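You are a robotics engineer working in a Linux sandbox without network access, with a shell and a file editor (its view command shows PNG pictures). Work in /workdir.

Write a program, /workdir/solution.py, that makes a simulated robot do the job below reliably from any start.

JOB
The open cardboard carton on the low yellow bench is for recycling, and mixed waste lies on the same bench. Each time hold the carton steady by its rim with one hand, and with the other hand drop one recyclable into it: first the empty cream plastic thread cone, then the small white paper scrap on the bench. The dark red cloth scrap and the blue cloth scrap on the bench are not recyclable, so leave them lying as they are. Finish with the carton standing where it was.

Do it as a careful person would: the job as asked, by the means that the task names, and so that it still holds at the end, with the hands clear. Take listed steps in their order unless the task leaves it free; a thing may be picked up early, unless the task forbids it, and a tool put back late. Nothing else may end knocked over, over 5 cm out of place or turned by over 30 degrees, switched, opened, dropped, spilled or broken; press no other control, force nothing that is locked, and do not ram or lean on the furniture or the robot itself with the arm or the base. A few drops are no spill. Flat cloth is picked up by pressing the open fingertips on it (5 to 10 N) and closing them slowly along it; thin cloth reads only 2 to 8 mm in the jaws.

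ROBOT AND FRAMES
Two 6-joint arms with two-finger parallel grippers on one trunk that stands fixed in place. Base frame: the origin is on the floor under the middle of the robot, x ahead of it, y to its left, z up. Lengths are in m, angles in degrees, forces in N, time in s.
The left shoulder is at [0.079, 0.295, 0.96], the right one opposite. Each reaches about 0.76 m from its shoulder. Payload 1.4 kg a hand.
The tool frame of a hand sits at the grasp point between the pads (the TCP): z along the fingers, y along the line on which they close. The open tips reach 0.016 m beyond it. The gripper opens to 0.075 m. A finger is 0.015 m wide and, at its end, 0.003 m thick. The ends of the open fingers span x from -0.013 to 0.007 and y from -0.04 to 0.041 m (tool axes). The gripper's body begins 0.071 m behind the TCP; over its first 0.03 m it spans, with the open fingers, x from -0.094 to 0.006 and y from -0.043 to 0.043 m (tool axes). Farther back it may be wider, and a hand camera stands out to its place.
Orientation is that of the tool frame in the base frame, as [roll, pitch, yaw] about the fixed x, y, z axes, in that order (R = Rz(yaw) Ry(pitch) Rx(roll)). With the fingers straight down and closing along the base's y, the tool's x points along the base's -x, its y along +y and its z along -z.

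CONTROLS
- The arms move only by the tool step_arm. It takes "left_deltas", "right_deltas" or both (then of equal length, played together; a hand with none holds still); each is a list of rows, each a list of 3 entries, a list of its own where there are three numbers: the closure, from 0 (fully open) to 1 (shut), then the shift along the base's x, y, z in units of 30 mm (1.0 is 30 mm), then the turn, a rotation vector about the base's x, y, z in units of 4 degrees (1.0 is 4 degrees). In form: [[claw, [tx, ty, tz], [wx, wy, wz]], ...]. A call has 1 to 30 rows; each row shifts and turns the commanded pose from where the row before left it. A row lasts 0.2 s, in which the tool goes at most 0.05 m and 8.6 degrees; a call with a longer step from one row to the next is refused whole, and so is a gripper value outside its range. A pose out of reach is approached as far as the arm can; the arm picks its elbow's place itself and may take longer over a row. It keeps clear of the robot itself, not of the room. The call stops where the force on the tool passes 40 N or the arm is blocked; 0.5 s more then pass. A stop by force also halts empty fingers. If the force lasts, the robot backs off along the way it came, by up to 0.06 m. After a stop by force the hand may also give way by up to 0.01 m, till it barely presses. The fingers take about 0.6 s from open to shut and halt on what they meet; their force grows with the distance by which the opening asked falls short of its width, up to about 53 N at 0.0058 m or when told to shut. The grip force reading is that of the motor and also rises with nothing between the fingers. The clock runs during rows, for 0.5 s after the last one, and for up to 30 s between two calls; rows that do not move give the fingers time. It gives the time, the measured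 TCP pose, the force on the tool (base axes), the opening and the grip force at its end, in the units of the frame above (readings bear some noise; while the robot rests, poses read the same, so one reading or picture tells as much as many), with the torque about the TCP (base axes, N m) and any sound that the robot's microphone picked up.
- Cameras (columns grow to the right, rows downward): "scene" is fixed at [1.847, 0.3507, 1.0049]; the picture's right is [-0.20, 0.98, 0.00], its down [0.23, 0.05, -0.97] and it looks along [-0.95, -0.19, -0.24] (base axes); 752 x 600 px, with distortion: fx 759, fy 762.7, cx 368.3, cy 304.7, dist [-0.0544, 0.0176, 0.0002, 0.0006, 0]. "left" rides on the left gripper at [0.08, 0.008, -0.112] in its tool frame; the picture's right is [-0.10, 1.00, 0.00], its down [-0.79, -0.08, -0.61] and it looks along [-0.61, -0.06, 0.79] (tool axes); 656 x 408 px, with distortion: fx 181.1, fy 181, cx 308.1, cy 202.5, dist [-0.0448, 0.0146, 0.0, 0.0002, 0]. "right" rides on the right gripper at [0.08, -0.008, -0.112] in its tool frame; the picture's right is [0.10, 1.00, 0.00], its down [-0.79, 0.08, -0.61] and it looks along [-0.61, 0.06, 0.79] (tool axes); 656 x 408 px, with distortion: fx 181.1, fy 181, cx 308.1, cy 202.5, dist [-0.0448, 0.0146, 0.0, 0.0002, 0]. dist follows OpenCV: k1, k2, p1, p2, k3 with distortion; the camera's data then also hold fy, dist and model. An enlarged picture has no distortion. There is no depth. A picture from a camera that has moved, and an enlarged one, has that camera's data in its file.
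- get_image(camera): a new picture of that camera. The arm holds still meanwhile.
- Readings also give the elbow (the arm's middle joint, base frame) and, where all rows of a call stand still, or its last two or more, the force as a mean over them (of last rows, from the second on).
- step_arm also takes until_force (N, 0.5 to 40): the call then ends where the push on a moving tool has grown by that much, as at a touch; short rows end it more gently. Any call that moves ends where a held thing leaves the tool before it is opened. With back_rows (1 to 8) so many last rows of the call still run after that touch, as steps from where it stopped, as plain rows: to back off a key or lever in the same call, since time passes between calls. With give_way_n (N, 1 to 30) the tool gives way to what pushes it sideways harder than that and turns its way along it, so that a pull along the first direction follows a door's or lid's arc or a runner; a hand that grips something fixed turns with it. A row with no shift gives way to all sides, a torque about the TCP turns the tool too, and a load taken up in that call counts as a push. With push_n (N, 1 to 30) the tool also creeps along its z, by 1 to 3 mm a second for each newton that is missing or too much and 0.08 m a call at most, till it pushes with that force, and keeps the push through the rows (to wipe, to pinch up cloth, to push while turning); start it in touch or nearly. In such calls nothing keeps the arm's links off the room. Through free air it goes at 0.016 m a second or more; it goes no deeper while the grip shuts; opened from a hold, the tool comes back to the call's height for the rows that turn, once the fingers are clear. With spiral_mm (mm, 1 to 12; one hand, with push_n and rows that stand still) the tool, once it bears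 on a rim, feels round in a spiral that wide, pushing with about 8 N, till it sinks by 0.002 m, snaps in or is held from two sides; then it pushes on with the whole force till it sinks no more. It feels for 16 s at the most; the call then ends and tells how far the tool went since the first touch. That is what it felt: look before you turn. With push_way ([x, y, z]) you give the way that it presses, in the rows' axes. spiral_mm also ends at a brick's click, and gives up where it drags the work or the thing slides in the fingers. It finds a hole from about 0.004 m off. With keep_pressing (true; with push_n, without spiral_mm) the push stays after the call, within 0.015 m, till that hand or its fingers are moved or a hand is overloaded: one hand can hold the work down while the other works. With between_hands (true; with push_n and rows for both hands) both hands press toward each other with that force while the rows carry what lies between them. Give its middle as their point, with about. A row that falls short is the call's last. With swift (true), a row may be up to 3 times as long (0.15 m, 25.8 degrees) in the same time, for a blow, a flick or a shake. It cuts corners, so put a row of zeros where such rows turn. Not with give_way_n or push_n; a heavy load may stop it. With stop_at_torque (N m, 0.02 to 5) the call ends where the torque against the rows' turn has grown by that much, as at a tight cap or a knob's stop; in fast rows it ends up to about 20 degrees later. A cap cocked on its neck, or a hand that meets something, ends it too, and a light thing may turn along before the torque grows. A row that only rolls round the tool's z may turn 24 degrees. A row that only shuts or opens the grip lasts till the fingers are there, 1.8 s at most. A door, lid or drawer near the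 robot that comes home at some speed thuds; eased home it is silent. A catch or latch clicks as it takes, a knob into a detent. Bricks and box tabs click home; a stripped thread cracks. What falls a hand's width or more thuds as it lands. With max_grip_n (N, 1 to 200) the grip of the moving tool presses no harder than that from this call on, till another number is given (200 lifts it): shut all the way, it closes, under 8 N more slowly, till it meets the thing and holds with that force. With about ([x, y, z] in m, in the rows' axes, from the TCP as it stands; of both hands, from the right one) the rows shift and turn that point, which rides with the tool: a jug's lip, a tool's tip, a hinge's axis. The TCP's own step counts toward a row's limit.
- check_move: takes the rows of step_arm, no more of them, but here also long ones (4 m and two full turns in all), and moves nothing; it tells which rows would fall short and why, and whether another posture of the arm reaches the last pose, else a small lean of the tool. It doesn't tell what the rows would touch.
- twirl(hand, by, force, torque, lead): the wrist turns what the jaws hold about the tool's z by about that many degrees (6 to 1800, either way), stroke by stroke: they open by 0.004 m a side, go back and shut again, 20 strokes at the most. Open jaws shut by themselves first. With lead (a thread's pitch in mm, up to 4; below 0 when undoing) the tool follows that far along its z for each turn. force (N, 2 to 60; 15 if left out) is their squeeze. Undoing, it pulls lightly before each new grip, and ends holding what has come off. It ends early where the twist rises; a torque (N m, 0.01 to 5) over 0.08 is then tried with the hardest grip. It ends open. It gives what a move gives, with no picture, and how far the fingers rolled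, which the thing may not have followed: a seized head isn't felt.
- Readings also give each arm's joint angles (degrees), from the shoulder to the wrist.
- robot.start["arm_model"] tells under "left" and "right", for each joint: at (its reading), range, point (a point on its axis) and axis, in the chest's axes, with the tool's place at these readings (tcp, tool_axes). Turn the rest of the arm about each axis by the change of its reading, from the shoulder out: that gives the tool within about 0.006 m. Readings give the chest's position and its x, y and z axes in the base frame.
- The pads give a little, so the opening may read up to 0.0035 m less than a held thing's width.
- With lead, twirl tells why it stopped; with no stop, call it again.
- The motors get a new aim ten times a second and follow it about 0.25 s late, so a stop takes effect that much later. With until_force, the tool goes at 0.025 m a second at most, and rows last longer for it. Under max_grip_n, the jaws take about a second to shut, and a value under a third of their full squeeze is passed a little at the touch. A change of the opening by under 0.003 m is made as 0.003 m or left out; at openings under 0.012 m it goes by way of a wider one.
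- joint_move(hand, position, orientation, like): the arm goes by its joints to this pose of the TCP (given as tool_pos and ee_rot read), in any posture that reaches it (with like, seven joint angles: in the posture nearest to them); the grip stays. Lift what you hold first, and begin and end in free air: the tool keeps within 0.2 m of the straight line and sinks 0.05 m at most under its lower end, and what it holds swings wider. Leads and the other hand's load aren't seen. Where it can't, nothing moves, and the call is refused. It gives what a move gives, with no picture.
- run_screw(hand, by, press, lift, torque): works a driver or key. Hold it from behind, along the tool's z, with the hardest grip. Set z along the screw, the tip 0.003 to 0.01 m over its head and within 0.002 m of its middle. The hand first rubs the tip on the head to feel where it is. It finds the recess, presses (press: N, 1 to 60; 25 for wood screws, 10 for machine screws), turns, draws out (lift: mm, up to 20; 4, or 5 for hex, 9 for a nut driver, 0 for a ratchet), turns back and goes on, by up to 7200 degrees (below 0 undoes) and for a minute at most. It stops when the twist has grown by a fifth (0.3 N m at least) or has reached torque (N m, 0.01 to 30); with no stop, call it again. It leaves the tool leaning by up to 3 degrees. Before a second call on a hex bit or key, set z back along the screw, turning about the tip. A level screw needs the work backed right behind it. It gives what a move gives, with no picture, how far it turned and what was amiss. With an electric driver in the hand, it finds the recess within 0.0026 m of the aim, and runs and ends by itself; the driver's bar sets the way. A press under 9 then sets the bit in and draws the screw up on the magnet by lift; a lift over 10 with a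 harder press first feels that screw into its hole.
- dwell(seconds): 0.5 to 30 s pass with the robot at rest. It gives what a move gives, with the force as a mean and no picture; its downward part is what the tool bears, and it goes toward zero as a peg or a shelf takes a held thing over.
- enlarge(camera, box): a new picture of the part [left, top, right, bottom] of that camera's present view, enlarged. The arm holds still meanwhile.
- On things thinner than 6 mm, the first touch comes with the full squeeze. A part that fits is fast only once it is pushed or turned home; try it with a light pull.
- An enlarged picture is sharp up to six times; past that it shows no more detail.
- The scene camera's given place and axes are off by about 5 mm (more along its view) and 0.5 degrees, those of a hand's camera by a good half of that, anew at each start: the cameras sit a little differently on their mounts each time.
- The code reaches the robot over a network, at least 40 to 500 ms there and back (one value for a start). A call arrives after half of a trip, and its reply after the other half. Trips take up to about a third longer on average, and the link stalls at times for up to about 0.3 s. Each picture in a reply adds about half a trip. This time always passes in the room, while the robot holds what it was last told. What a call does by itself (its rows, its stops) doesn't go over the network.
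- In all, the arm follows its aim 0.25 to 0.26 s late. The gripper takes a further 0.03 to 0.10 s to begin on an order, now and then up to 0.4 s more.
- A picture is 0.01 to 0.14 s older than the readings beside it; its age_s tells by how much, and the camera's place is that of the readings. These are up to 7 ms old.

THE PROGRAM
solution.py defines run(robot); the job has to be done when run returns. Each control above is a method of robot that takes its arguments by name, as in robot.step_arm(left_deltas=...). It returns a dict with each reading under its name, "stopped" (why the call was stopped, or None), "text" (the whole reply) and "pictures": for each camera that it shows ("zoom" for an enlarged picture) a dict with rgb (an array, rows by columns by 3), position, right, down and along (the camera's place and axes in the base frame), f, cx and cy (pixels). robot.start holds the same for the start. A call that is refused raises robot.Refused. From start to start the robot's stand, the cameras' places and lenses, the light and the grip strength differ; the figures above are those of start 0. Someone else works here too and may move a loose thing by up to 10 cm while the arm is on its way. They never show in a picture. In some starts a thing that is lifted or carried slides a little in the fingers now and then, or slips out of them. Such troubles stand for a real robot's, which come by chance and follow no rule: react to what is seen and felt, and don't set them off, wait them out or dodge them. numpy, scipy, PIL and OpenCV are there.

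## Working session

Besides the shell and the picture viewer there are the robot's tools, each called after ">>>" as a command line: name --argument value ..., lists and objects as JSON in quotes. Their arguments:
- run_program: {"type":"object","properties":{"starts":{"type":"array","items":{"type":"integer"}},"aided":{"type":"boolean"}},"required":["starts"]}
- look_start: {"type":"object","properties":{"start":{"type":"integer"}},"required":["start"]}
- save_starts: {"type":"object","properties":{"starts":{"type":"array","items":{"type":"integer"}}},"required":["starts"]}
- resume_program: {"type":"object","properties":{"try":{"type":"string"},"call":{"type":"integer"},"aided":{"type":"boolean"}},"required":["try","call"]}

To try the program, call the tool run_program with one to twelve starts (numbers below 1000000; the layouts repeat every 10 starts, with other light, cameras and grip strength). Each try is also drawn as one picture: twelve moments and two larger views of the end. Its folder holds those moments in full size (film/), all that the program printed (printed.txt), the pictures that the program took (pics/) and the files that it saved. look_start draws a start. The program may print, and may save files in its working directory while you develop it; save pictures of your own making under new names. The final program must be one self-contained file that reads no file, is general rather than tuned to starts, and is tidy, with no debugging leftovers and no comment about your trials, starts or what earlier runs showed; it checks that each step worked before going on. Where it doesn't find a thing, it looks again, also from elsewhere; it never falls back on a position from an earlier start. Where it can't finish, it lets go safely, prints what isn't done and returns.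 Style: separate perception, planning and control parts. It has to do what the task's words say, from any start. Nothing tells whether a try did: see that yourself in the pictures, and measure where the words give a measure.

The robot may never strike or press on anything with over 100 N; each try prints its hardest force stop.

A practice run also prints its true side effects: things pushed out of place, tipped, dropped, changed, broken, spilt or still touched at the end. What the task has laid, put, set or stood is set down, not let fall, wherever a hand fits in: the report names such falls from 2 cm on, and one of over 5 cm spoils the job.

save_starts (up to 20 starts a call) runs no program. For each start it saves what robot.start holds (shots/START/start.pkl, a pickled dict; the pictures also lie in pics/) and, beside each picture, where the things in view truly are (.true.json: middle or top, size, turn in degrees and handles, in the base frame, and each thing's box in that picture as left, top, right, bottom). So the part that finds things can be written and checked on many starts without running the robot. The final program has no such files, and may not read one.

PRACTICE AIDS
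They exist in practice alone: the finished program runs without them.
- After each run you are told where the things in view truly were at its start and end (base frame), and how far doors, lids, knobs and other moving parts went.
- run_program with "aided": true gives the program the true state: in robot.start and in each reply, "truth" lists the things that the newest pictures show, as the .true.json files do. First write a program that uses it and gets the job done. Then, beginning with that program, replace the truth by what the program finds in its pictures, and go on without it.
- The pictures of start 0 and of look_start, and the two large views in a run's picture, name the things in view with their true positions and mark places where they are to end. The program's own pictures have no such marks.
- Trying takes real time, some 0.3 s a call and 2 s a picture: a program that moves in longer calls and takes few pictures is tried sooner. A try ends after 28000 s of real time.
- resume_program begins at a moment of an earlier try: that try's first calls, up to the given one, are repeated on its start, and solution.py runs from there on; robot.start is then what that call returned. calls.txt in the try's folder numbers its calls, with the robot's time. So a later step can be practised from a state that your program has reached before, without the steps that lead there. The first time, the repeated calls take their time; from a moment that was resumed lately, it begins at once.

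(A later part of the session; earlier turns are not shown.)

```bash
cd /workdir; python3 -c "
import json,pickle
for s in range(20):
    d=pickle.load(open(f'shots/{s}/start.pkl','rb'))
    print('==',s,d['left_tool_pos'],d['right_tool_pos'],d['chest position'], d['pictures']['scene']['position'], d['pictures']['scene']['along'], d['pictures']['scene']['f'],d['pictures']['scene']['rgb'].shape,d['pictures']['left']['f'],d['pictures']['left']['rgb'].shape)
    seen={}
    for c in ['scene','left','right']:
        t=json.load(open(f'shots/{s}/pics/000_{c}.true.json'))
        t=t if isinstance(t,list) else t.get('things',t)
        for o in t:
            if 'coverstitch' in o['name'] and 'power' not in o['name']: continue
            seen.setdefault(json.dumps({k:v for k,v in o.items() if k!='box'}),[]).append(c[0])
    for k,v in seen.items(): print('  ',k,v)
"
```

```text
== 0 [0.3365, 0.2101, 0.8938] [0.3807, -0.0904, 0.8393] [0.0001, -0.0001, 0.96] [1.847  0.3507 1.0049] [-0.9521 -0.1937 -0.2368] 759.0 (600, 752, 3) 181.1 (408, 656, 3)
   {"name": "open thread carton", "centre": [0.422, 0.028, 0.501], "size": [0.204, 0.298, 0.201], "yaw": -84.0, "tilt": 0, "foot_top_z": [0.4, 0.601]} ['s', 'l', 'r']
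   {"name": "empty thread cone", "centre": [0.38, -0.13, 0.457], "size": [0.058, 0.055, 0.115], "yaw": -90.0, "tilt": 0, "foot_top_z": [0.4, 0.515]} ['s', 'l', 'r']
   {"name": "paper scrap", "centre": [0.37, 0.22, 0.404], "size": [0.031, 0.033, 0.008], "yaw": -90.0, "tilt": 0, "foot_top_z": [0.4, 0.408]} ['s', 'l', 'r']
   {"name": "cloth scrap", "centre": [0.49, 0.25, 0.403], "size": [0.043, 0.032, 0.006], "yaw": -90.0, "tilt": 0, "foot_top_z": [0.4, 0.406]} ['s', 'l', 'r']
   {"name": "cloth scrap", "centre": [0.529, 0.18, 0.403], "size": [0.037, 0.024, 0.006], "yaw": -90.0, "tilt": 0, "foot_top_z": [0.4, 0.406]} ['s', 'l', 'r']
   {"name": "coverstitch machine power switch", "centre": [0.35, 0.39, 0.639], "handles": [[0.35, 0.382, 0.639]], "moves": "turns", "axis": [0.0, 1.0, 0.0], "pivot": [0.35, 0.4, 0.639], "now": 0.0, "shut_open": [0.0, 90.0]} ['s', 'l', 'r']
== 1 [0.3462, 0.1931, 0.8126] [0.3665, -0.1443, 0.9117] [0.0001, -0.0001, 0.96] [1.9501 0.2414 1.0558] [-0.9549 -0.1214 -0.2709] 759.0 (600, 752, 3) 181.1 (408, 656, 3)
   {"name": "open thread carton", "centre": [0.522, 0.028, 0.501], "size": [0.204, 0.298, 0.201], "yaw": -84.0, "tilt": 0, "foot_top_z": [0.4, 0.601]} ['s', 'l', 'r']
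   {"name": "empty thread cone", "centre": [0.48, -0.13, 0.457], "size": [0.058, 0.055, 0.115], "yaw": -90.0, "tilt": 0, "foot_top_z": [0.4, 0.515]} ['s', 'l', 'r']
   {"name": "paper scrap", "centre": [0.47, 0.22, 0.404], "size": [0.031, 0.033, 0.008], "yaw": -90.0, "tilt": 0, "foot_top_z": [0.4, 0.408]} ['s', 'l', 'r']
   {"name": "cloth scrap", "centre": [0.59, 0.25, 0.403], "size": [0.043, 0.032, 0.006], "yaw": -90.0, "tilt": 0, "foot_top_z": [0.4, 0.406]} ['s', 'l', 'r']
   {"name": "cloth scrap", "centre": [0.629, 0.18, 0.403], "size": [0.037, 0.024, 0.006], "yaw": -90.0, "tilt": 0, "foot_top_z": [0.4, 0.406]} ['s', 'l', 'r']
   {"name": "coverstitch machine power switch", "centre": [0.45, 0.39, 0.639], "handles": [[0.45, 0.382, 0.639]], "moves": "turns", "axis": [0.0, 1.0, 0.0], "pivot": [0.45, 0.4, 0.639], "now": 0.0, "shut_open": [0.0, 90.0]} ['s', 'l', 'r']
== 2 [0.3805, 0.2647, 0.8434] [0.3808, -0.1003, 0.8562] [0.0001, -0.0, 0.9601] [1.1931 0.0648 0.844 ] [-0.9682 -0.0042 -0.2501] 572.3 (600, 752, 3) 181.1 (408, 656, 3)
   {"name": "open thread carton", "centre": [0.472, 0.028, 0.501], "size": [0.204, 0.298, 0.201], "yaw": -84.0, "tilt": 0, "foot_top_z": [0.4, 0.601]} ['s', 'l', 'r']
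   {"name": "empty thread cone", "centre": [0.43, -0.13, 0.457], "size": [0.058, 0.055, 0.115], "yaw": -90.0, "tilt": 0, "foot_top_z": [0.4, 0.515]} ['s', 'l', 'r']
   {"name": "paper scrap", "centre": [0.42, 0.22, 0.404], "size": [0.031, 0.033, 0.008], "yaw": -90.0, "tilt": 0, "foot_top_z": [0.4, 0.408]} ['s', 'l', 'r']
   {"name": "cloth scrap", "centre": [0.54, 0.25, 0.403], "size": [0.043, 0.032, 0.006], "yaw": -90.0, "tilt": 0, "foot_top_z": [0.4, 0.406]} ['s', 'l', 'r']
   {"name": "cloth scrap", "centre": [0.579, 0.18, 0.403], "size": [0.037, 0.024, 0.006], "yaw": -90.0, "tilt": 0, "foot_top_z": [0.4, 0.406]} ['s', 'l', 'r']
   {"name": "coverstitch machine power switch", "centre": [0.4, 0.39, 0.639], "handles": [[0.4, 0.382, 0.639]], "moves": "turns", "axis": [0.0, 1.0, 0.0], "pivot": [0.4, 0.4, 0.639], "now": 0.0, "shut_open": [0.0, 90.0]} ['s', 'l', 'r']
== 3 [0.3388, 0.2086, 0.8446] [0.3785, -0.1096, 0.8797] [-0.0001, 0.0001, 0.9602] [1.1187 0.2427 0.8516] [-0.93   -0.2515 -0.2682] 559.0 (600, 752, 3) 181.1 (408, 656, 3)
   {"name": "open thread carton", "centre": [0.422, 0.028, 0.501], "size": [0.204, 0.298, 0.201], "yaw": -84.0, "tilt": 0, "foot_top_z": [0.4, 0.601]} ['s', 'l', 'r']
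   {"name": "empty thread cone", "centre": [0.38, -0.13, 0.457], "size": [0.058, 0.055, 0.115], "yaw": -90.0, "tilt": 0, "foot_top_z": [0.4, 0.515]} ['s', 'l', 'r']
   {"name": "paper scrap", "centre": [0.37, 0.22, 0.404], "size": [0.031, 0.033, 0.008], "yaw": -90.0, "tilt": 0, "foot_top_z": [0.4, 0.408]} ['s', 'l', 'r']
   {"name": "cloth scrap", "centre": [0.49, 0.25, 0.403], "size": [0.043, 0.032, 0.006], "yaw": -90.0, "tilt": 0, "foot_top_z": [0.4, 0.406]} ['s', 'l', 'r']
   {"name": "cloth scrap", "centre": [0.529, 0.18, 0.403], "size": [0.037, 0.024, 0.006], "yaw": -90.0, "tilt": 0, "foot_top_z": [0.4, 0.406]} ['s', 'l', 'r']
   {"name": "coverstitch machine power switch", "centre": [0.35, 0.39, 0.639], "handles": [[0.35, 0.382, 0.639]], "moves": "turns", "axis": [0.0, 1.0, 0.0], "pivot": [0.35, 0.4, 0.639], "now": 0.0, "shut_open": [0.0, 90.0]} ['s', 'l', 'r']
== 4 [0.3748, 0.2372, 0.8155] [0.3859, -0.0795, 0.8264] [0.0001, -0.0001, 0.96] [1.2014 0.0059 0.9694] [-0.911   0.0673 -0.4069] 594.4 (600, 752, 3) 181.1 (408, 656, 3)
   {"name": "open thread carton", "centre": [0.522, 0.028, 0.501], "size": [0.204, 0.298, 0.201], "yaw": -84.0, "tilt": 0, "foot_top_z": [0.4, 0.601]} ['s', 'l', 'r']
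   {"name": "empty thread cone", "centre": [0.48, -0.13, 0.457], "size": [0.058, 0.055, 0.115], "yaw": -90.0, "tilt": 0, "foot_top_z": [0.4, 0.515]} ['s', 'l', 'r']
   {"name": "paper scrap", "centre": [0.47, 0.22, 0.404], "size": [0.031, 0.033, 0.008], "yaw": -90.0, "tilt": 0, "foot_top_z": [0.4, 0.408]} ['s', 'l', 'r']
   {"name": "cloth scrap", "centre": [0.59, 0.25, 0.403], "size": [0.043, 0.032, 0.006], "yaw": -90.0, "tilt": 0, "foot_top_z": [0.4, 0.406]} ['s', 'l', 'r']
   {"name": "cloth scrap", "centre": [0.629, 0.18, 0.403], "size": [0.037, 0.024, 0.006], "yaw": -90.0, "tilt": 0, "foot_top_z": [0.4, 0.406]} ['s', 'l', 'r']
   {"name": "coverstitch machine power switch", "centre": [0.45, 0.39, 0.639], "handles": [[0.45, 0.382, 0.639]], "moves": "turns", "axis": [0.0, 1.0, 0.0], "pivot": [0.45, 0.4, 0.639], "now": 0.0, "shut_open": [0.0, 90.0]} ['s', 'l', 'r']
== 5 [0.4242, 0.1996, 0.8577] [0.3798, -0.1024, 0.8389] [-0.0001, 0.0002, 0.9602] [1.1669 0.271  0.8189] [-0.9291 -0.2918 -0.2274] 554.6 (600, 752, 3) 181.1 (408, 656, 3)
   {"name": "open thread carton", "centre": [0.472, 0.028, 0.501], "size": [0.204, 0.298, 0.201], "yaw": -84.0, "tilt": 0, "foot_top_z": [0.4, 0.601]} ['s', 'l', 'r']
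   {"name": "empty thread cone", "centre": [0.43, -0.13, 0.457], "size": [0.058, 0.055, 0.115], "yaw": -90.0, "tilt": 0, "foot_top_z": [0.4, 0.515]} ['s', 'l', 'r']
   {"name": "paper scrap", "centre": [0.42, 0.22, 0.404], "size": [0.031, 0.033, 0.008], "yaw": -90.0, "tilt": 0, "foot_top_z": [0.4, 0.408]} ['s', 'l', 'r']
   {"name": "cloth scrap", "centre": [0.54, 0.25, 0.403], "size": [0.043, 0.032, 0.006], "yaw": -90.0, "tilt": 0, "foot_top_z": [0.4, 0.406]} ['s', 'l', 'r']
   {"name": "cloth scrap", "centre": [0.579, 0.18, 0.403], "size": [0.037, 0.024, 0.006], "yaw": -90.0, "tilt": 0, "foot_top_z": [0.4, 0.406]} ['s', 'l', 'r']
   {"name": "coverstitch machine power switch", "centre": [0.4, 0.39, 0.639], "handles": [[0.4, 0.382, 0.639]], "moves": "turns", "axis": [0.0, 1.0, 0.0], "pivot": [0.4, 0.4, 0.639], "now": 0.0, "shut_open": [0.0, 90.0]} ['s', 'l', 'r']
== 6 [0.4362, 0.283, 0.8218] [0.3777, -0.1025, 0.8262] [0.0, -0.0001, 0.9598] [1.14   0.0933 0.8479] [-0.9664 -0.0201 -0.2562] 570.2 (600, 752, 3) 181.1 (408, 656, 3)
   {"name": "open thread carton", "centre": [0.422, 0.028, 0.501], "size": [0.204, 0.298, 0.201], "yaw": -84.0, "tilt": 0, "foot_top_z": [0.4, 0.601]} ['s', 'l', 'r']
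   {"name": "empty thread cone", "centre": [0.38, -0.13, 0.457], "size": [0.058, 0.055, 0.115], "yaw": -90.0, "tilt": 0, "foot_top_z": [0.4, 0.515]} ['s', 'l', 'r']
   {"name": "paper scrap", "centre": [0.37, 0.22, 0.404], "size": [0.031, 0.033, 0.008], "yaw": -90.0, "tilt": 0, "foot_top_z": [0.4, 0.408]} ['s', 'l', 'r']
   {"name": "cloth scrap", "centre": [0.49, 0.25, 0.403], "size": [0.043, 0.032, 0.006], "yaw": -90.0, "tilt": 0, "foot_top_z": [0.4, 0.406]} ['s', 'l', 'r']
   {"name": "cloth scrap", "centre": [0.529, 0.18, 0.403], "size": [0.037, 0.024, 0.006], "yaw": -90.0, "tilt": 0, "foot_top_z": [0.4, 0.406]} ['s', 'l', 'r']
   {"name": "coverstitch machine power switch", "centre": [0.35, 0.39, 0.639], "handles": [[0.35, 0.382, 0.639]], "moves": "turns", "axis": [0.0, 1.0, 0.0], "pivot": [0.35, 0.4, 0.639], "now": 0.0, "shut_open": [0.0, 90.0]} ['s', 'l', 'r']
== 7 [0.3543, 0.1749, 0.9164] [0.3738, -0.1233, 0.8599] [-0.0001, -0.0, 0.9602] [ 1.5446 -0.154   0.9962] [-0.9349  0.1806 -0.3055] 759.0 (600, 752, 3) 181.1 (408, 656, 3)
   {"name": "open thread carton", "centre": [0.522, 0.028, 0.501], "size": [0.204, 0.298, 0.201], "yaw": -84.0, "tilt": 0, "foot_top_z": [0.4, 0.601]} ['s', 'l', 'r']
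   {"name": "empty thread cone", "centre": [0.48, -0.13, 0.457], "size": [0.058, 0.055, 0.115], "yaw": -90.0, "tilt": 0, "foot_top_z": [0.4, 0.515]} ['s', 'l', 'r']
   {"name": "paper scrap", "centre": [0.47, 0.22, 0.404], "size": [0.031, 0.033, 0.008], "yaw": -90.0, "tilt": 0, "foot_top_z": [0.4, 0.408]} ['s', 'l', 'r']
   {"name": "cloth scrap", "centre": [0.59, 0.25, 0.403], "size": [0.043, 0.032, 0.006], "yaw": -90.0, "tilt": 0, "foot_top_z": [0.4, 0.406]} ['s', 'l', 'r']
   {"name": "cloth scrap", "centre": [0.629, 0.18, 0.403], "size": [0.037, 0.024, 0.006], "yaw": -90.0, "tilt": 0, "foot_top_z": [0.4, 0.406]} ['s', 'l', 'r']
   {"name": "coverstitch machine power switch", "centre": [0.45, 0.39, 0.639], "handles": [[0.45, 0.382, 0.639]], "moves": "turns", "axis": [0.0, 1.0, 0.0], "pivot": [0.45, 0.4, 0.639], "now": 0.0, "shut_open": [0.0, 90.0]} ['s', 'l', 'r']
== 8 [0.3482, 0.1895, 0.8132] [0.3257, -0.0674, 0.885] [-0.0, -0.0, 0.96] [1.1575 0.0587 0.9612] [-9.169e-01 -2.000e-04 -3.992e-01] 586.6 (600, 752, 3) 181.1 (408, 656, 3)
   {"name": "open thread carton", "centre": [0.472, 0.028, 0.501], "size": [0.204, 0.298, 0.201], "yaw": -84.0, "tilt": 0, "foot_top_z": [0.4, 0.601]} ['s', 'l', 'r']
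   {"name": "empty thread cone", "centre": [0.43, -0.13, 0.457], "size": [0.058, 0.055, 0.115], "yaw": -90.0, "tilt": 0, "foot_top_z": [0.4, 0.515]} ['s', 'l', 'r']
   {"name": "paper scrap", "centre": [0.42, 0.22, 0.404], "size": [0.031, 0.033, 0.008], "yaw": -90.0, "tilt": 0, "foot_top_z": [0.4, 0.408]} ['s', 'l', 'r']
   {"name": "cloth scrap", "centre": [0.54, 0.25, 0.403], "size": [0.043, 0.032, 0.006], "yaw": -90.0, "tilt": 0, "foot_top_z": [0.4, 0.406]} ['s', 'l', 'r']
   {"name": "cloth scrap", "centre": [0.579, 0.18, 0.403], "size": [0.037, 0.024, 0.006], "yaw": -90.0, "tilt": 0, "foot_top_z": [0.4, 0.406]} ['s', 'l', 'r']
   {"name": "coverstitch machine power switch", "centre": [0.4, 0.39, 0.639], "handles": [[0.4, 0.382, 0.639]], "moves": "turns", "axis": [0.0, 1.0, 0.0], "pivot": [0.4, 0.4, 0.639], "now": 0.0, "shut_open": [0.0, 90.0]} ['s', 'l', 'r']
== 9 [0.3338, 0.2074, 0.8975] [0.3775, -0.114, 0.888] [0.0001, -0.0001, 0.9599] [ 1.9494 -0.2711  0.9598] [-0.9573  0.2082 -0.2006] 759.0 (600, 752, 3) 181.1 (408, 656, 3)
   {"name": "open thread carton", "centre": [0.522, 0.028, 0.501], "size": [0.204, 0.298, 0.201], "yaw": -84.0, "tilt": 0, "foot_top_z": [0.4, 0.601]} ['s', 'l', 'r']
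   {"name": "empty thread cone", "centre": [0.48, -0.13, 0.457], "size": [0.058, 0.055, 0.115], "yaw": -90.0, "tilt": 0, "foot_top_z": [0.4, 0.515]} ['s', 'l', 'r']
   {"name": "paper scrap", "centre": [0.47, 0.22, 0.404], "size": [0.031, 0.033, 0.008], "yaw": -90.0, "tilt": 0, "foot_top_z": [0.4, 0.408]} ['s', 'l', 'r']
   {"name": "cloth scrap", "centre": [0.59, 0.25, 0.403], "size": [0.043, 0.032, 0.006], "yaw": -90.0, "tilt": 0, "foot_top_z": [0.4, 0.406]} ['s', 'l', 'r']
   {"name": "cloth scrap", "centre": [0.629, 0.18, 0.403], "size": [0.037, 0.024, 0.006], "yaw": -90.0, "tilt": 0, "foot_top_z": [0.4, 0.406]} ['s', 'l', 'r']
   {"name": "coverstitch machine power switch", "centre": [0.45, 0.39, 0.639], "handles": [[0.45, 0.382, 0.639]], "moves": "turns", "axis": [0.0, 1.0, 0.0], "pivot": [0.45, 0.4, 0.639], "now": 0.0, "shut_open": [0.0, 90.0]} ['s', 'l', 'r']
== 10 [0.4318, 0.2826, 0.8347] [0.3662, -0.1392, 0.8886] [0.0001, -0.0002, 0.96] [1.4349 0.0559 1.0806] [-0.9218  0.018  -0.3873] 759.0 (600, 752, 3) 181.1 (408, 656, 3)
   {"name": "open thread carton", "centre": [0.422, 0.028, 0.501], "size": [0.204, 0.298, 0.201], "yaw": -84.0, "tilt": 0, "foot_top_z": [0.4, 0.601]} ['s', 'l', 'r']
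   {"name": "empty thread cone", "centre": [0.38, -0.13, 0.457], "size": [0.058, 0.055, 0.115], "yaw": -90.0, "tilt": 0, "foot_top_z": [0.4, 0.515]} ['s', 'l', 'r']
   {"name": "paper scrap", "centre": [0.37, 0.22, 0.404], "size": [0.031, 0.033, 0.008], "yaw": -90.0, "tilt": 0, "foot_top_z": [0.4, 0.408]} ['s', 'l', 'r']
   {"name": "cloth scrap", "centre": [0.49, 0.25, 0.403], "size": [0.043, 0.032, 0.006], "yaw": -90.0, "tilt": 0, "foot_top_z": [0.4, 0.406]} ['s', 'l', 'r']
   {"name": "cloth scrap", "centre": [0.529, 0.18, 0.403], "size": [0.037, 0.024, 0.006], "yaw": -90.0, "tilt": 0, "foot_top_z": [0.4, 0.406]} ['s', 'l', 'r']
   {"name": "coverstitch machine power switch", "centre": [0.35, 0.39, 0.639], "handles": [[0.35, 0.382, 0.639]], "moves": "turns", "axis": [0.0, 1.0, 0.0], "pivot": [0.35, 0.4, 0.639], "now": 0.0, "shut_open": [0.0, 90.0]} ['s', 'l', 'r']
== 11 [0.4102, 0.2748, 0.9064] [0.367, -0.147, 0.8248] [-0.0, -0.0001, 0.96] [1.0723 0.4556 0.9932] [-0.7474 -0.4837 -0.4554] 570.1 (600, 752, 3) 181.1 (408, 656, 3)
   {"name": "open thread carton", "centre": [0.522, 0.028, 0.501], "size": [0.204, 0.298, 0.201], "yaw": -84.0, "tilt": 0, "foot_top_z": [0.4, 0.601]} ['s', 'l', 'r']
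   {"name": "empty thread cone", "centre": [0.48, -0.13, 0.457], "size": [0.058, 0.055, 0.115], "yaw": -90.0, "tilt": 0, "foot_top_z": [0.4, 0.515]} ['s', 'l', 'r']
   {"name": "paper scrap", "centre": [0.47, 0.22, 0.404], "size": [0.031, 0.033, 0.008], "yaw": -90.0, "tilt": 0, "foot_top_z": [0.4, 0.408]} ['s', 'l', 'r']
   {"name": "cloth scrap", "centre": [0.59, 0.25, 0.403], "size": [0.043, 0.032, 0.006], "yaw": -90.0, "tilt": 0, "foot_top_z": [0.4, 0.406]} ['s', 'l', 'r']
   {"name": "cloth scrap", "centre": [0.629, 0.18, 0.403], "size": [0.037, 0.024, 0.006], "yaw": -90.0, "tilt": 0, "foot_top_z": [0.4, 0.406]} ['s', 'l', 'r']
   {"name": "coverstitch machine power switch", "centre": [0.45, 0.39, 0.639], "handles": [[0.45, 0.382, 0.639]], "moves": "turns", "axis": [0.0, 1.0, 0.0], "pivot": [0.45, 0.4, 0.639], "now": 0.0, "shut_open": [0.0, 90.0]} ['s', 'l', 'r']
== 12 [0.4378, 0.2988, 0.8171] [0.3753, -0.1191, 0.9179] [-0.0001, -0.0, 0.96] [1.1821 0.18   0.816 ] [-0.9662 -0.1327 -0.2209] 556.7 (600, 752, 3) 181.1 (408, 656, 3)
   {"name": "open thread carton", "centre": [0.472, 0.028, 0.501], "size": [0.204, 0.298, 0.201], "yaw": -84.0, "tilt": 0, "foot_top_z": [0.4, 0.601]} ['s', 'l', 'r']
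   {"name": "empty thread cone", "centre": [0.43, -0.13, 0.457], "size": [0.058, 0.055, 0.115], "yaw": -90.0, "tilt": 0, "foot_top_z": [0.4, 0.515]} ['s', 'l', 'r']
   {"name": "paper scrap", "centre": [0.42, 0.22, 0.404], "size": [0.031, 0.033, 0.008], "yaw": -90.0, "tilt": 0, "foot_top_z": [0.4, 0.408]} ['s', 'l', 'r']
   {"name": "cloth scrap", "centre": [0.54, 0.25, 0.403], "size": [0.043, 0.032, 0.006], "yaw": -90.0, "tilt": 0, "foot_top_z": [0.4, 0.406]} ['s', 'l', 'r']
   {"name": "cloth scrap", "centre": [0.579, 0.18, 0.403], "size": [0.037, 0.024, 0.006], "yaw": -90.0, "tilt": 0, "foot_top_z": [0.4, 0.406]} ['s', 'l', 'r']
   {"name": "coverstitch machine power switch", "centre": [0.4, 0.39, 0.639], "handles": [[0.4, 0.382, 0.639]], "moves": "turns", "axis": [0.0, 1.0, 0.0], "pivot": [0.4, 0.4, 0.639], "now": 0.0, "shut_open": [0.0, 90.0]} ['s', 'l', 'r']
== 13 [0.3444, 0.1982, 0.8925] [0.3215, -0.0851, 0.9152] [0.0002, 0.0001, 0.9601] [0.9875 0.4348 0.9918] [-0.7409 -0.4957 -0.4532] 568.3 (600, 752, 3) 181.1 (408, 656, 3)
   {"name": "open thread carton", "centre": [0.422, 0.028, 0.501], "size": [0.204, 0.298, 0.201], "yaw": -84.0, "tilt": 0, "foot_top_z": [0.4, 0.601]} ['s', 'l', 'r']
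   {"name": "empty thread cone", "centre": [0.38, -0.13, 0.457], "size": [0.058, 0.055, 0.115], "yaw": -90.0, "tilt": 0, "foot_top_z": [0.4, 0.515]} ['s', 'l', 'r']
   {"name": "paper scrap", "centre": [0.37, 0.22, 0.404], "size": [0.031, 0.033, 0.008], "yaw": -90.0, "tilt": 0, "foot_top_z": [0.4, 0.408]} ['s', 'l', 'r']
   {"name": "cloth scrap", "centre": [0.49, 0.25, 0.403], "size": [0.043, 0.032, 0.006], "yaw": -90.0, "tilt": 0, "foot_top_z": [0.4, 0.406]} ['s', 'l', 'r']
   {"name": "cloth scrap", "centre": [0.529, 0.18, 0.403], "size": [0.037, 0.024, 0.006], "yaw": -90.0, "tilt": 0, "foot_top_z": [0.4, 0.406]} ['s', 'l', 'r']
   {"name": "coverstitch machine power switch", "centre": [0.35, 0.39, 0.639], "handles": [[0.35, 0.382, 0.639]], "moves": "turns", "axis": [0.0, 1.0, 0.0], "pivot": [0.35, 0.4, 0.639], "now": 0.0, "shut_open": [0.0, 90.0]} ['s', 'l', 'r']
== 14 [0.3554, 0.1704, 0.9218] [0.3716, -0.1316, 0.8877] [0.0002, -0.0001, 0.9601] [ 1.4964 -0.1504  1.1283] [-0.8943  0.174  -0.4122] 759.0 (600, 752, 3) 181.1 (408, 656, 3)
   {"name": "open thread carton", "centre": [0.522, 0.028, 0.501], "size": [0.204, 0.298, 0.201], "yaw": -84.0, "tilt": 0, "foot_top_z": [0.4, 0.601]} ['s', 'l', 'r']
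   {"name": "empty thread cone", "centre": [0.48, -0.13, 0.457], "size": [0.058, 0.055, 0.115], "yaw": -90.0, "tilt": 0, "foot_top_z": [0.4, 0.515]} ['s', 'l', 'r']
   {"name": "paper scrap", "centre": [0.47, 0.22, 0.404], "size": [0.031, 0.033, 0.008], "yaw": -90.0, "tilt": 0, "foot_top_z": [0.4, 0.408]} ['s', 'l', 'r']
   {"name": "cloth scrap", "centre": [0.59, 0.25, 0.403], "size": [0.043, 0.032, 0.006], "yaw": -90.0, "tilt": 0, "foot_top_z": [0.4, 0.406]} ['s', 'l', 'r']
   {"name": "cloth scrap", "centre": [0.629, 0.18, 0.403], "size": [0.037, 0.024, 0.006], "yaw": -90.0, "tilt": 0, "foot_top_z": [0.4, 0.406]} ['s', 'l', 'r']
   {"name": "coverstitch machine power switch", "centre": [0.45, 0.39, 0.639], "handles": [[0.45, 0.382, 0.639]], "moves": "turns", "axis": [0.0, 1.0, 0.0], "pivot": [0.45, 0.4, 0.639], "now": 0.0, "shut_open": [0.0, 90.0]} ['s', 'l', 'r']
== 15 [0.3573, 0.1702, 0.8339] [0.3759, -0.1178, 0.8442] [-0.0001, 0.0, 0.96] [1.1685 0.0176 0.9294] [-0.9329  0.0533 -0.3561] 584.3 (600, 752, 3) 181.1 (408, 656, 3)
   {"name": "open thread carton", "centre": [0.472, 0.028, 0.501], "size": [0.204, 0.298, 0.201], "yaw": -84.0, "tilt": 0, "foot_top_z": [0.4, 0.601]} ['s', 'l', 'r']
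   {"name": "empty thread cone", "centre": [0.43, -0.13, 0.457], "size": [0.058, 0.055, 0.115], "yaw": -90.0, "tilt": 0, "foot_top_z": [0.4, 0.515]} ['s', 'l', 'r']
   {"name": "paper scrap", "centre": [0.42, 0.22, 0.404], "size": [0.031, 0.033, 0.008], "yaw": -90.0, "tilt": 0, "foot_top_z": [0.4, 0.408]} ['s', 'l', 'r']
   {"name": "cloth scrap", "centre": [0.54, 0.25, 0.403], "size": [0.043, 0.032, 0.006], "yaw": -90.0, "tilt": 0, "foot_top_z": [0.4, 0.406]} ['s', 'l', 'r']
   {"name": "cloth scrap", "centre": [0.579, 0.18, 0.403], "size": [0.037, 0.024, 0.006], "yaw": -90.0, "tilt": 0, "foot_top_z": [0.4, 0.406]} ['s', 'l', 'r']
   {"name": "coverstitch machine power switch", "centre": [0.4, 0.39, 0.639], "handles": [[0.4, 0.382, 0.639]], "moves": "turns", "axis": [0.0, 1.0, 0.0], "pivot": [0.4, 0.4, 0.639], "now": 0.0, "shut_open": [0.0, 90.0]} ['s', 'l', 'r']
== 16 [0.4168, 0.2616, 0.9107] [0.3681, -0.1337, 0.9] [-0.0, -0.0001, 0.96] [ 1.4752 -0.0193  0.9597] [-0.9587  0.0717 -0.2752] 759.0 (600, 752, 3) 181.1 (408, 656, 3)
   {"name": "open thread carton", "centre": [0.422, 0.028, 0.501], "size": [0.204, 0.298, 0.201], "yaw": -84.0, "tilt": 0, "foot_top_z": [0.4, 0.601]} ['s', 'l', 'r']
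   {"name": "empty thread cone", "centre": [0.38, -0.13, 0.457], "size": [0.058, 0.055, 0.115], "yaw": -90.0, "tilt": 0, "foot_top_z": [0.4, 0.515]} ['s', 'l', 'r']
   {"name": "paper scrap", "centre": [0.37, 0.22, 0.404], "size": [0.031, 0.033, 0.008], "yaw": -90.0, "tilt": 0, "foot_top_z": [0.4, 0.408]} ['s', 'l', 'r']
   {"name": "cloth scrap", "centre": [0.49, 0.25, 0.403], "size": [0.043, 0.032, 0.006], "yaw": -90.0, "tilt": 0, "foot_top_z": [0.4, 0.406]} ['s', 'l', 'r']
   {"name": "cloth scrap", "centre": [0.529, 0.18, 0.403], "size": [0.037, 0.024, 0.006], "yaw": -90.0, "tilt": 0, "foot_top_z": [0.4, 0.406]} ['s', 'l', 'r']
   {"name": "coverstitch machine power switch", "centre": [0.35, 0.39, 0.639], "handles": [[0.35, 0.382, 0.639]], "moves": "turns", "axis": [0.0, 1.0, 0.0], "pivot": [0.35, 0.4, 0.639], "now": 0.0, "shut_open": [0.0, 90.0]} ['s', 'l', 'r']
== 17 [0.3958, 0.2143, 0.8301] [0.3668, -0.1421, 0.912] [0.0, 0.0, 0.9601] [1.5688 0.232  0.9205] [-0.9569 -0.1546 -0.2457] 759.0 (600, 752, 3) 181.1 (408, 656, 3)
   {"name": "open thread carton", "centre": [0.522, 0.028, 0.501], "size": [0.204, 0.298, 0.201], "yaw": -84.0, "tilt": 0, "foot_top_z": [0.4, 0.601]} ['s', 'l', 'r']
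   {"name": "empty thread cone", "centre": [0.48, -0.13, 0.457], "size": [0.058, 0.055, 0.115], "yaw": -90.0, "tilt": 0, "foot_top_z": [0.4, 0.515]} ['s', 'l', 'r']
   {"name": "paper scrap", "centre": [0.47, 0.22, 0.404], "size": [0.031, 0.033, 0.008], "yaw": -90.0, "tilt": 0, "foot_top_z": [0.4, 0.408]} ['s', 'l', 'r']
   {"name": "cloth scrap", "centre": [0.59, 0.25, 0.403], "size": [0.043, 0.032, 0.006], "yaw": -90.0, "tilt": 0, "foot_top_z": [0.4, 0.406]} ['s', 'l', 'r']
   {"name": "cloth scrap", "centre": [0.629, 0.18, 0.403], "size": [0.037, 0.024, 0.006], "yaw": -90.0, "tilt": 0, "foot_top_z": [0.4, 0.406]} ['s', 'l', 'r']
   {"name": "coverstitch machine power switch", "centre": [0.45, 0.39, 0.639], "handles": [[0.45, 0.382, 0.639]], "moves": "turns", "axis": [0.0, 1.0, 0.0], "pivot": [0.45, 0.4, 0.639], "now": 0.0, "shut_open": [0.0, 90.0]} ['s', 'l', 'r']
== 18 [0.3229, 0.2292, 0.8996] [0.3671, -0.1435, 0.8865] [-0.0001, -0.0001, 0.9602] [1.7967 0.5171 1.1885] [-0.882  -0.3011 -0.3625] 759.0 (600, 752, 3) 181.1 (408, 656, 3)
   {"name": "open thread carton", "centre": [0.472, 0.028, 0.501], "size": [0.204, 0.298, 0.201], "yaw": -84.0, "tilt": 0, "foot_top_z": [0.4, 0.601]} ['s', 'l', 'r']
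   {"name": "empty thread cone", "centre": [0.43, -0.13, 0.457], "size": [0.058, 0.055, 0.115], "yaw": -90.0, "tilt": 0, "foot_top_z": [0.4, 0.515]} ['s', 'l', 'r']
   {"name": "paper scrap", "centre": [0.42, 0.22, 0.404], "size": [0.031, 0.033, 0.008], "yaw": -90.0, "tilt": 0, "foot_top_z": [0.4, 0.408]} ['s', 'l', 'r']
   {"name": "cloth scrap", "centre": [0.54, 0.25, 0.403], "size": [0.043, 0.032, 0.006], "yaw": -90.0, "tilt": 0, "foot_top_z": [0.4, 0.406]} ['s', 'l', 'r']
   {"name": "cloth scrap", "centre": [0.579, 0.18, 0.403], "size": [0.037, 0.024, 0.006], "yaw": -90.0, "tilt": 0, "foot_top_z": [0.4, 0.406]} ['s', 'l', 'r']
   {"name": "coverstitch machine power switch", "centre": [0.4, 0.39, 0.639], "handles": [[0.4, 0.382, 0.639]], "moves": "turns", "axis": [0.0, 1.0, 0.0], "pivot": [0.4, 0.4, 0.639], "now": 0.0, "shut_open": [0.0, 90.0]} ['s', 'l', 'r']
== 19 [0.338, 0.1998, 0.8615] [0.3747, -0.1239, 0.865] [0.0, 0.0001, 0.96] [1.2429 0.1142 0.8267] [-0.9707 -0.0671 -0.2308] 565.4 (600, 752, 3) 181.1 (408, 656, 3)
   {"name": "open thread carton", "centre": [0.522, 0.028, 0.501], "size": [0.204, 0.298, 0.201], "yaw": -84.0, "tilt": 0, "foot_top_z": [0.4, 0.601]} ['s', 'l', 'r']
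   {"name": "empty thread cone", "centre": [0.48, -0.13, 0.457], "size": [0.058, 0.055, 0.115], "yaw": -90.0, "tilt": 0, "foot_top_z": [0.4, 0.515]} ['s', 'l', 'r']
   {"name": "paper scrap", "centre": [0.47, 0.22, 0.404], "size": [0.031, 0.033, 0.008], "yaw": -90.0, "tilt": 0, "foot_top_z": [0.4, 0.408]} ['s', 'l', 'r']
   {"name": "cloth scrap", "centre": [0.59, 0.25, 0.403], "size": [0.043, 0.032, 0.006], "yaw": -90.0, "tilt": 0, "foot_top_z": [0.4, 0.406]} ['s', 'l', 'r']
   {"name": "cloth scrap", "centre": [0.629, 0.18, 0.403], "size": [0.037, 0.024, 0.006], "yaw": -90.0, "tilt": 0, "foot_top_z": [0.4, 0.406]} ['s', 'l', 'r']
   {"name": "coverstitch machine power switch", "centre": [0.45, 0.39, 0.639], "handles": [[0.45, 0.382, 0.639]], "moves": "turns", "axis": [0.0, 1.0, 0.0], "pivot": [0.45, 0.4, 0.639], "now": 0.0, "shut_open": [0.0, 90.0]} ['s', 'l', 'r']
```

```bash
cd /workdir; mkdir -p dev view; cat > dev/montage.py <<'E'
import sys,cv2,numpy as np
def montage(ims,cols,scale=1.0):
    ims=[cv2.resize(i,None,fx=scale,fy=scale,interpolation=cv2.INTER_AREA if scale<1 else cv2.INTER_CUBIC) for i in ims]
    h=max(i.shape[0] for i in ims); w=max(i.shape[1] for i in ims)
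    rows=(len(ims)+cols-1)//cols
    o=np.zeros((rows*h,cols*w,3),np.uint8)
    for k,i in enumerate(ims):
        o[k//cols*h:k//cols*h+i.shape[0],k%cols*w:k%cols*w+i.shape[1]]=i
    return o
if __name__=='__main__':
    out,cols,scale=sys.argv[1],int(sys.argv[2]),float(sys.argv[3])
    ims=[]
    for f in sys.argv[4:]:
        i=cv2.imread(f); cv2.putText(i,f[-32:],(5,18),0,0.55,(0,255,255),1); ims.append(i)
    cv2.imwrite(out,montage(ims,cols,scale))
E
python3 dev/montage.py view/a.png 3 0.8 shots/{1,2,3,4,5,6,7,8,9}/pics/000_scene.png
python3 dev/montage.py view/b.png 3 0.8 shots/{10,11,12,13,14,15,16,18,19}/pics/000_scene.png
```

```text
(no output)
```

View /workdir/view/a.png

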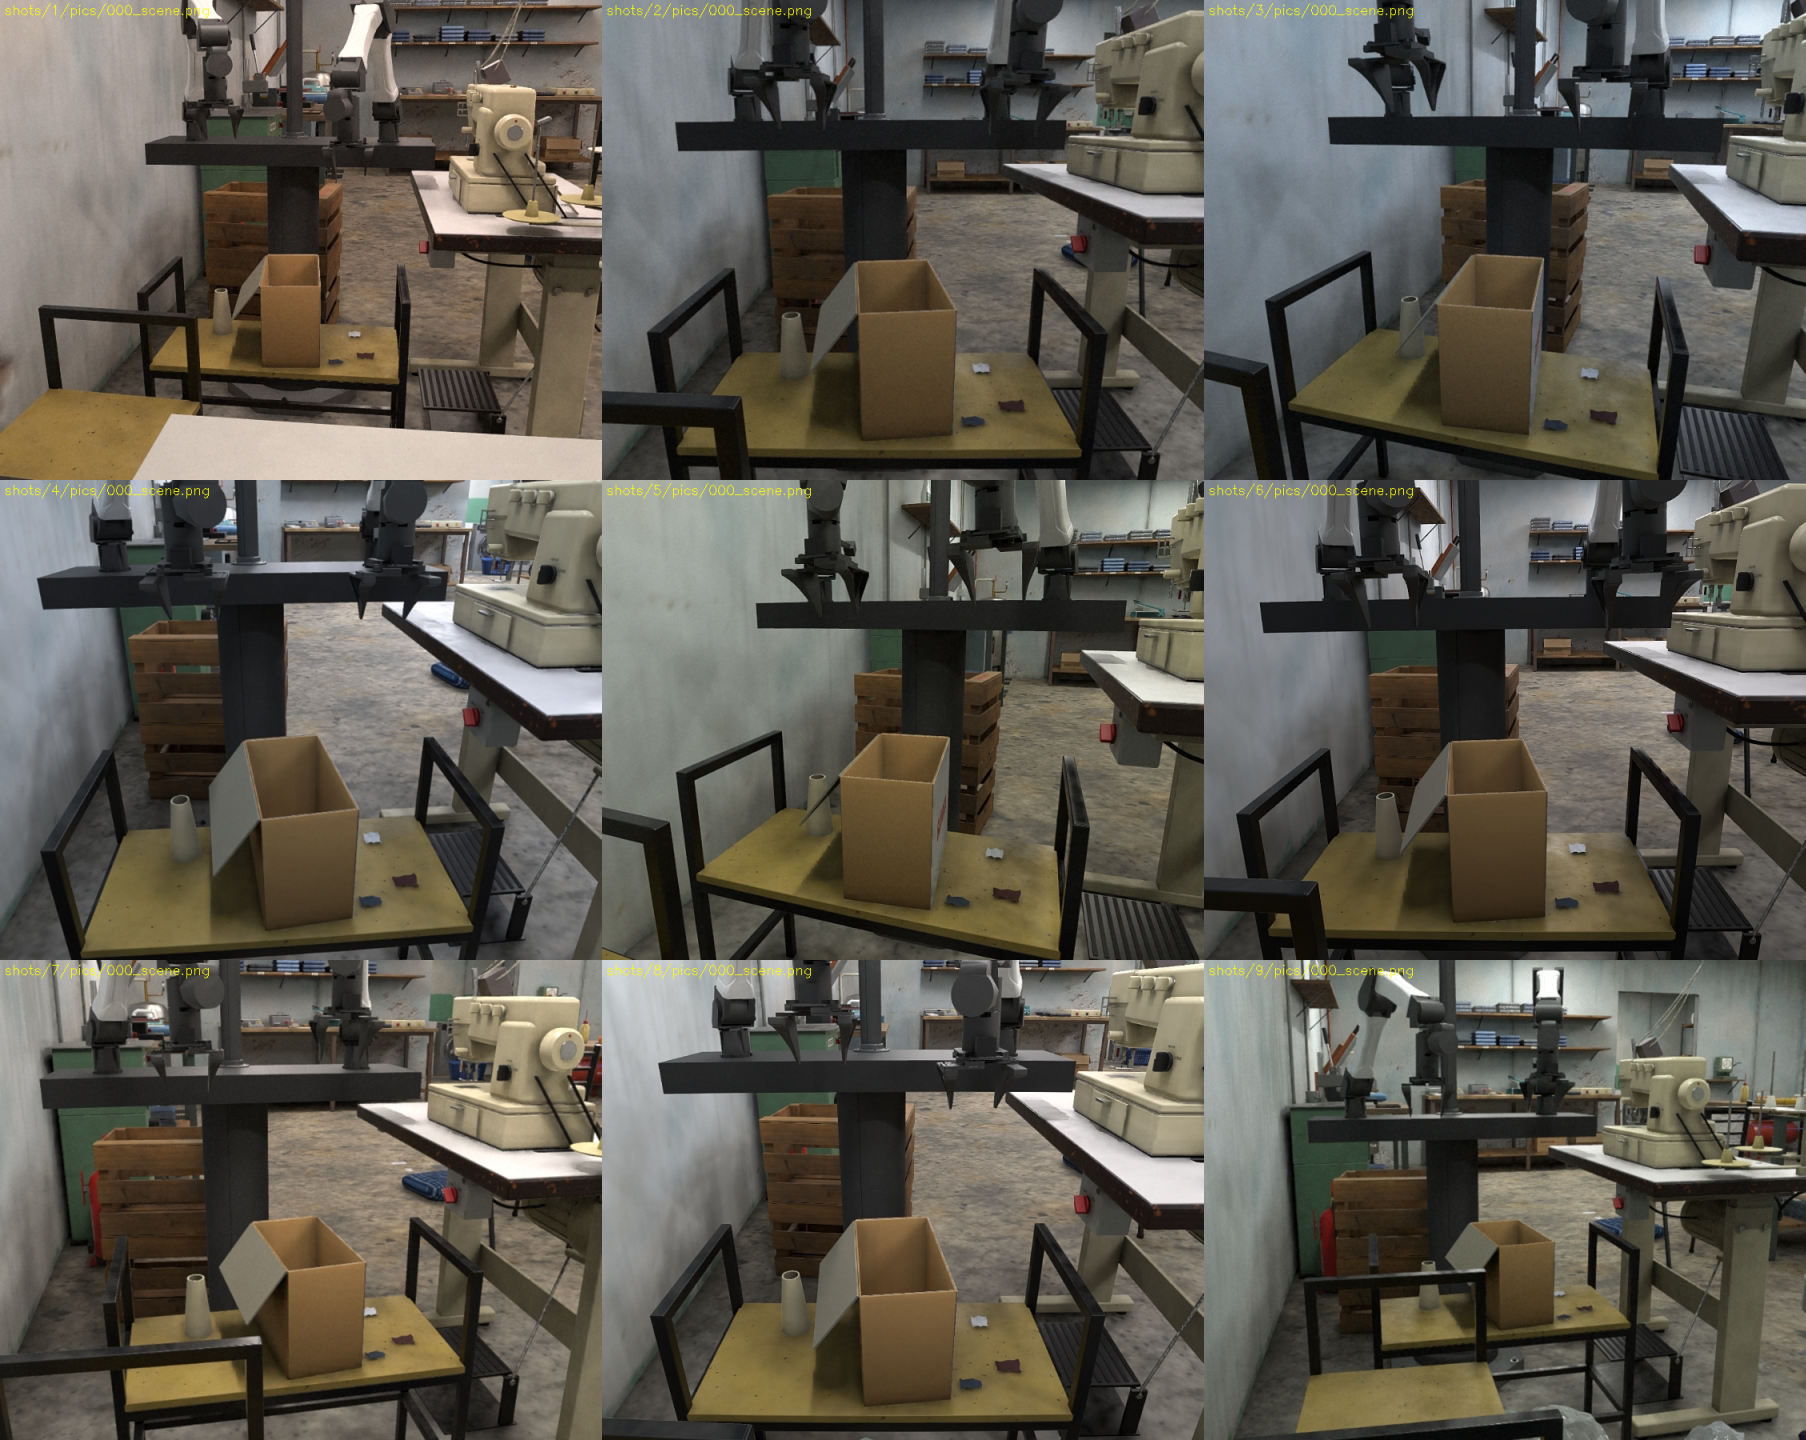

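View /workdir/view/b.png

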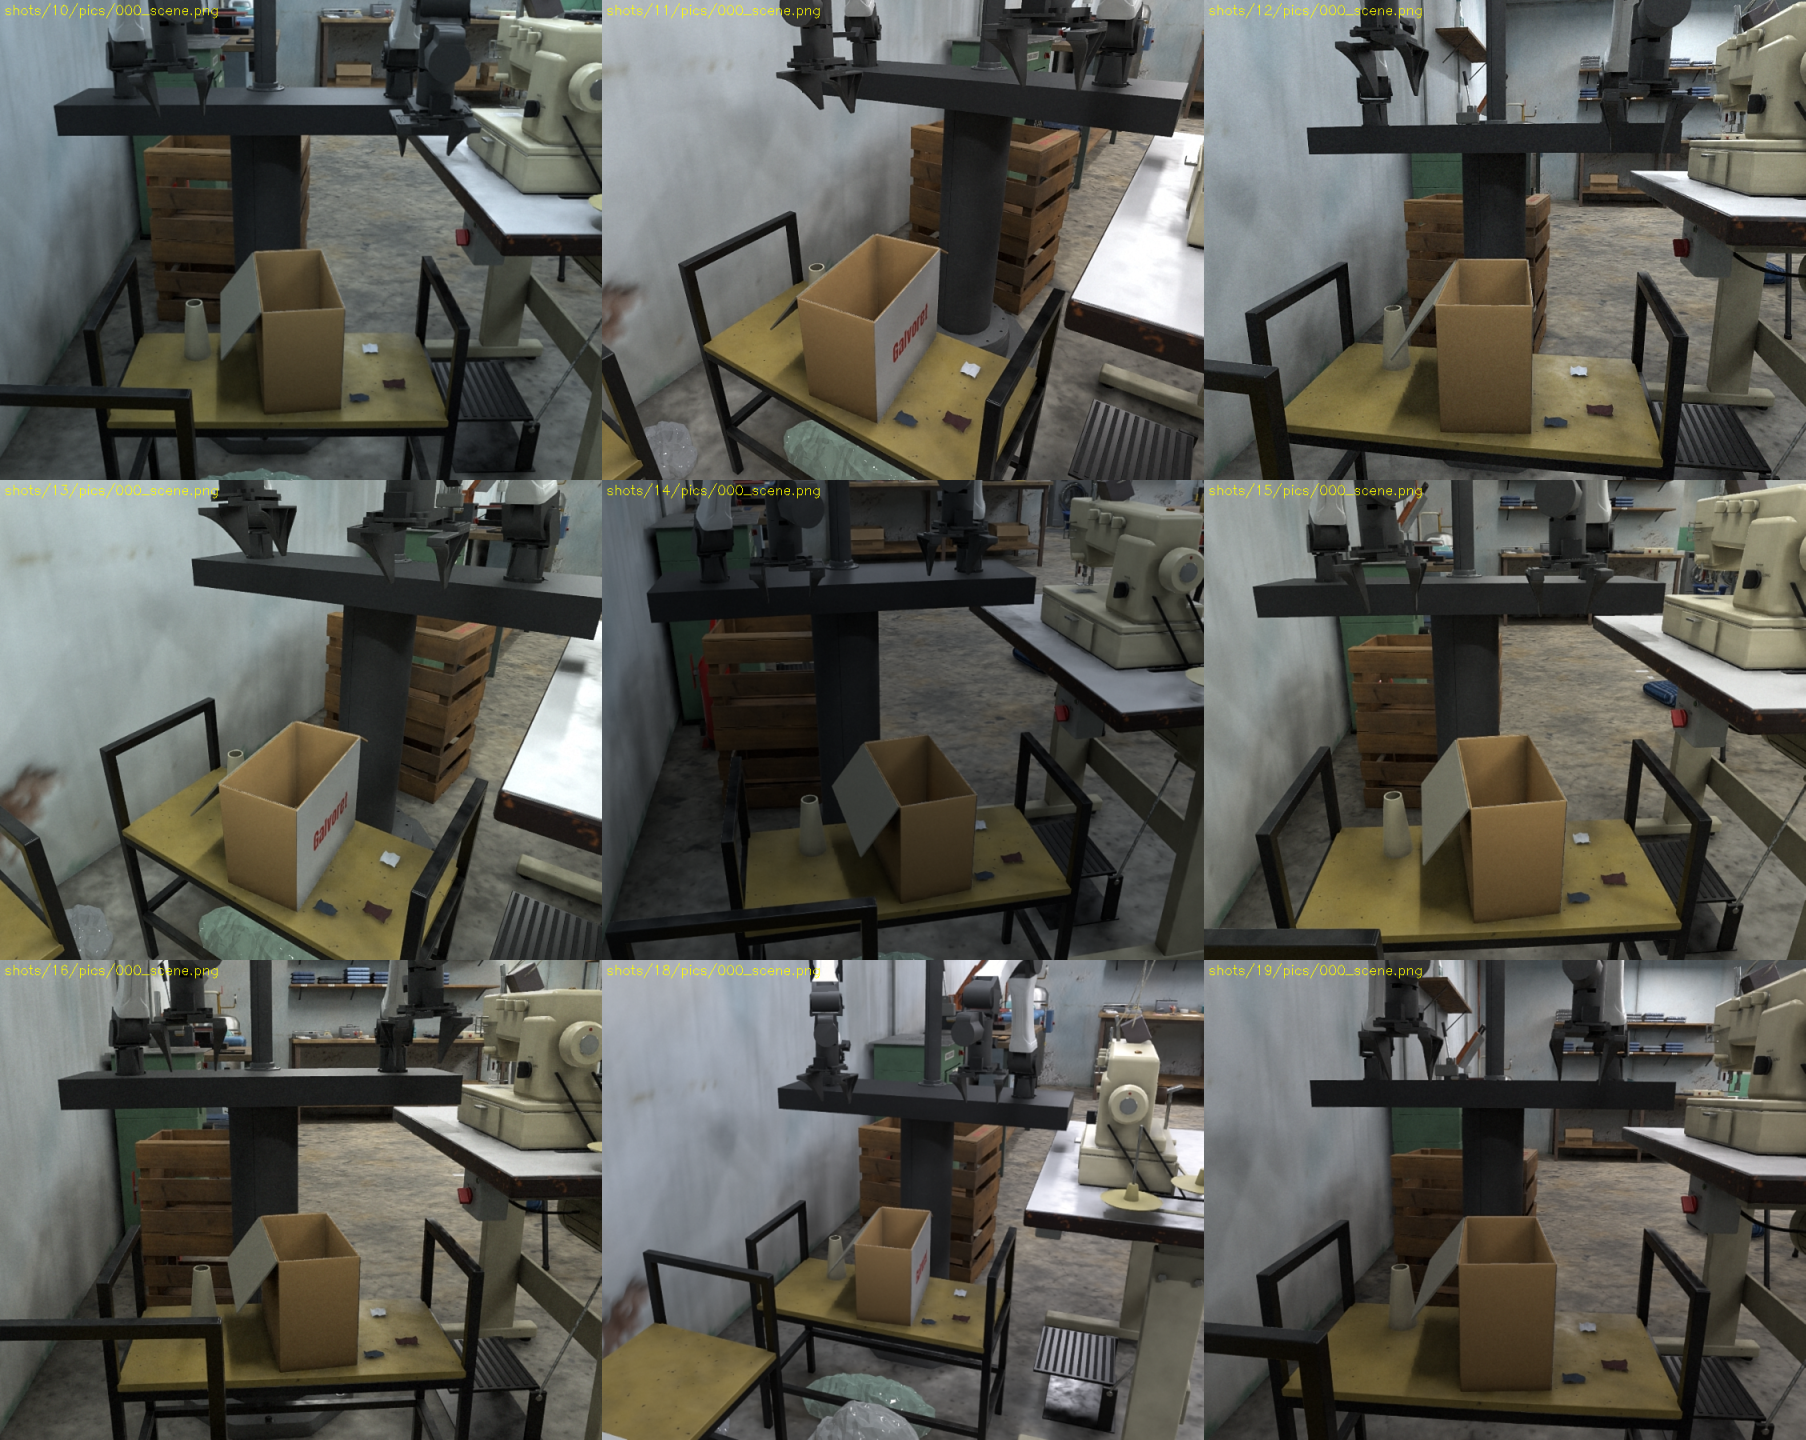

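```bash
cd /workdir; cat > dev/crop.py <<'E'
import sys,cv2,numpy as np
sys.path.insert(0,'dev')
from montage import montage
out,cols,scale=sys.argv[1],int(sys.argv[2]),float(sys.argv[3])
l,t,r,b=map(int,sys.argv[4].split(','))
ims=[]
for f in sys.argv[5:]:
    i=cv2.imread(f)[t:b,l:r]; i=cv2.resize(i,None,fx=scale,fy=scale,interpolation=cv2.INTER_CUBIC); cv2.putText(i,f[-32:],(5,18),0,0.5,(0,255,255),1); ims.append(i)
cv2.imwrite(out,montage(ims,cols,1))
E
python3 dev/crop.py view/a.png 2 2.2 110,0,500,260 shots/{1,4}/pics/000_{left,right}.png
```

```text
(no output)
```

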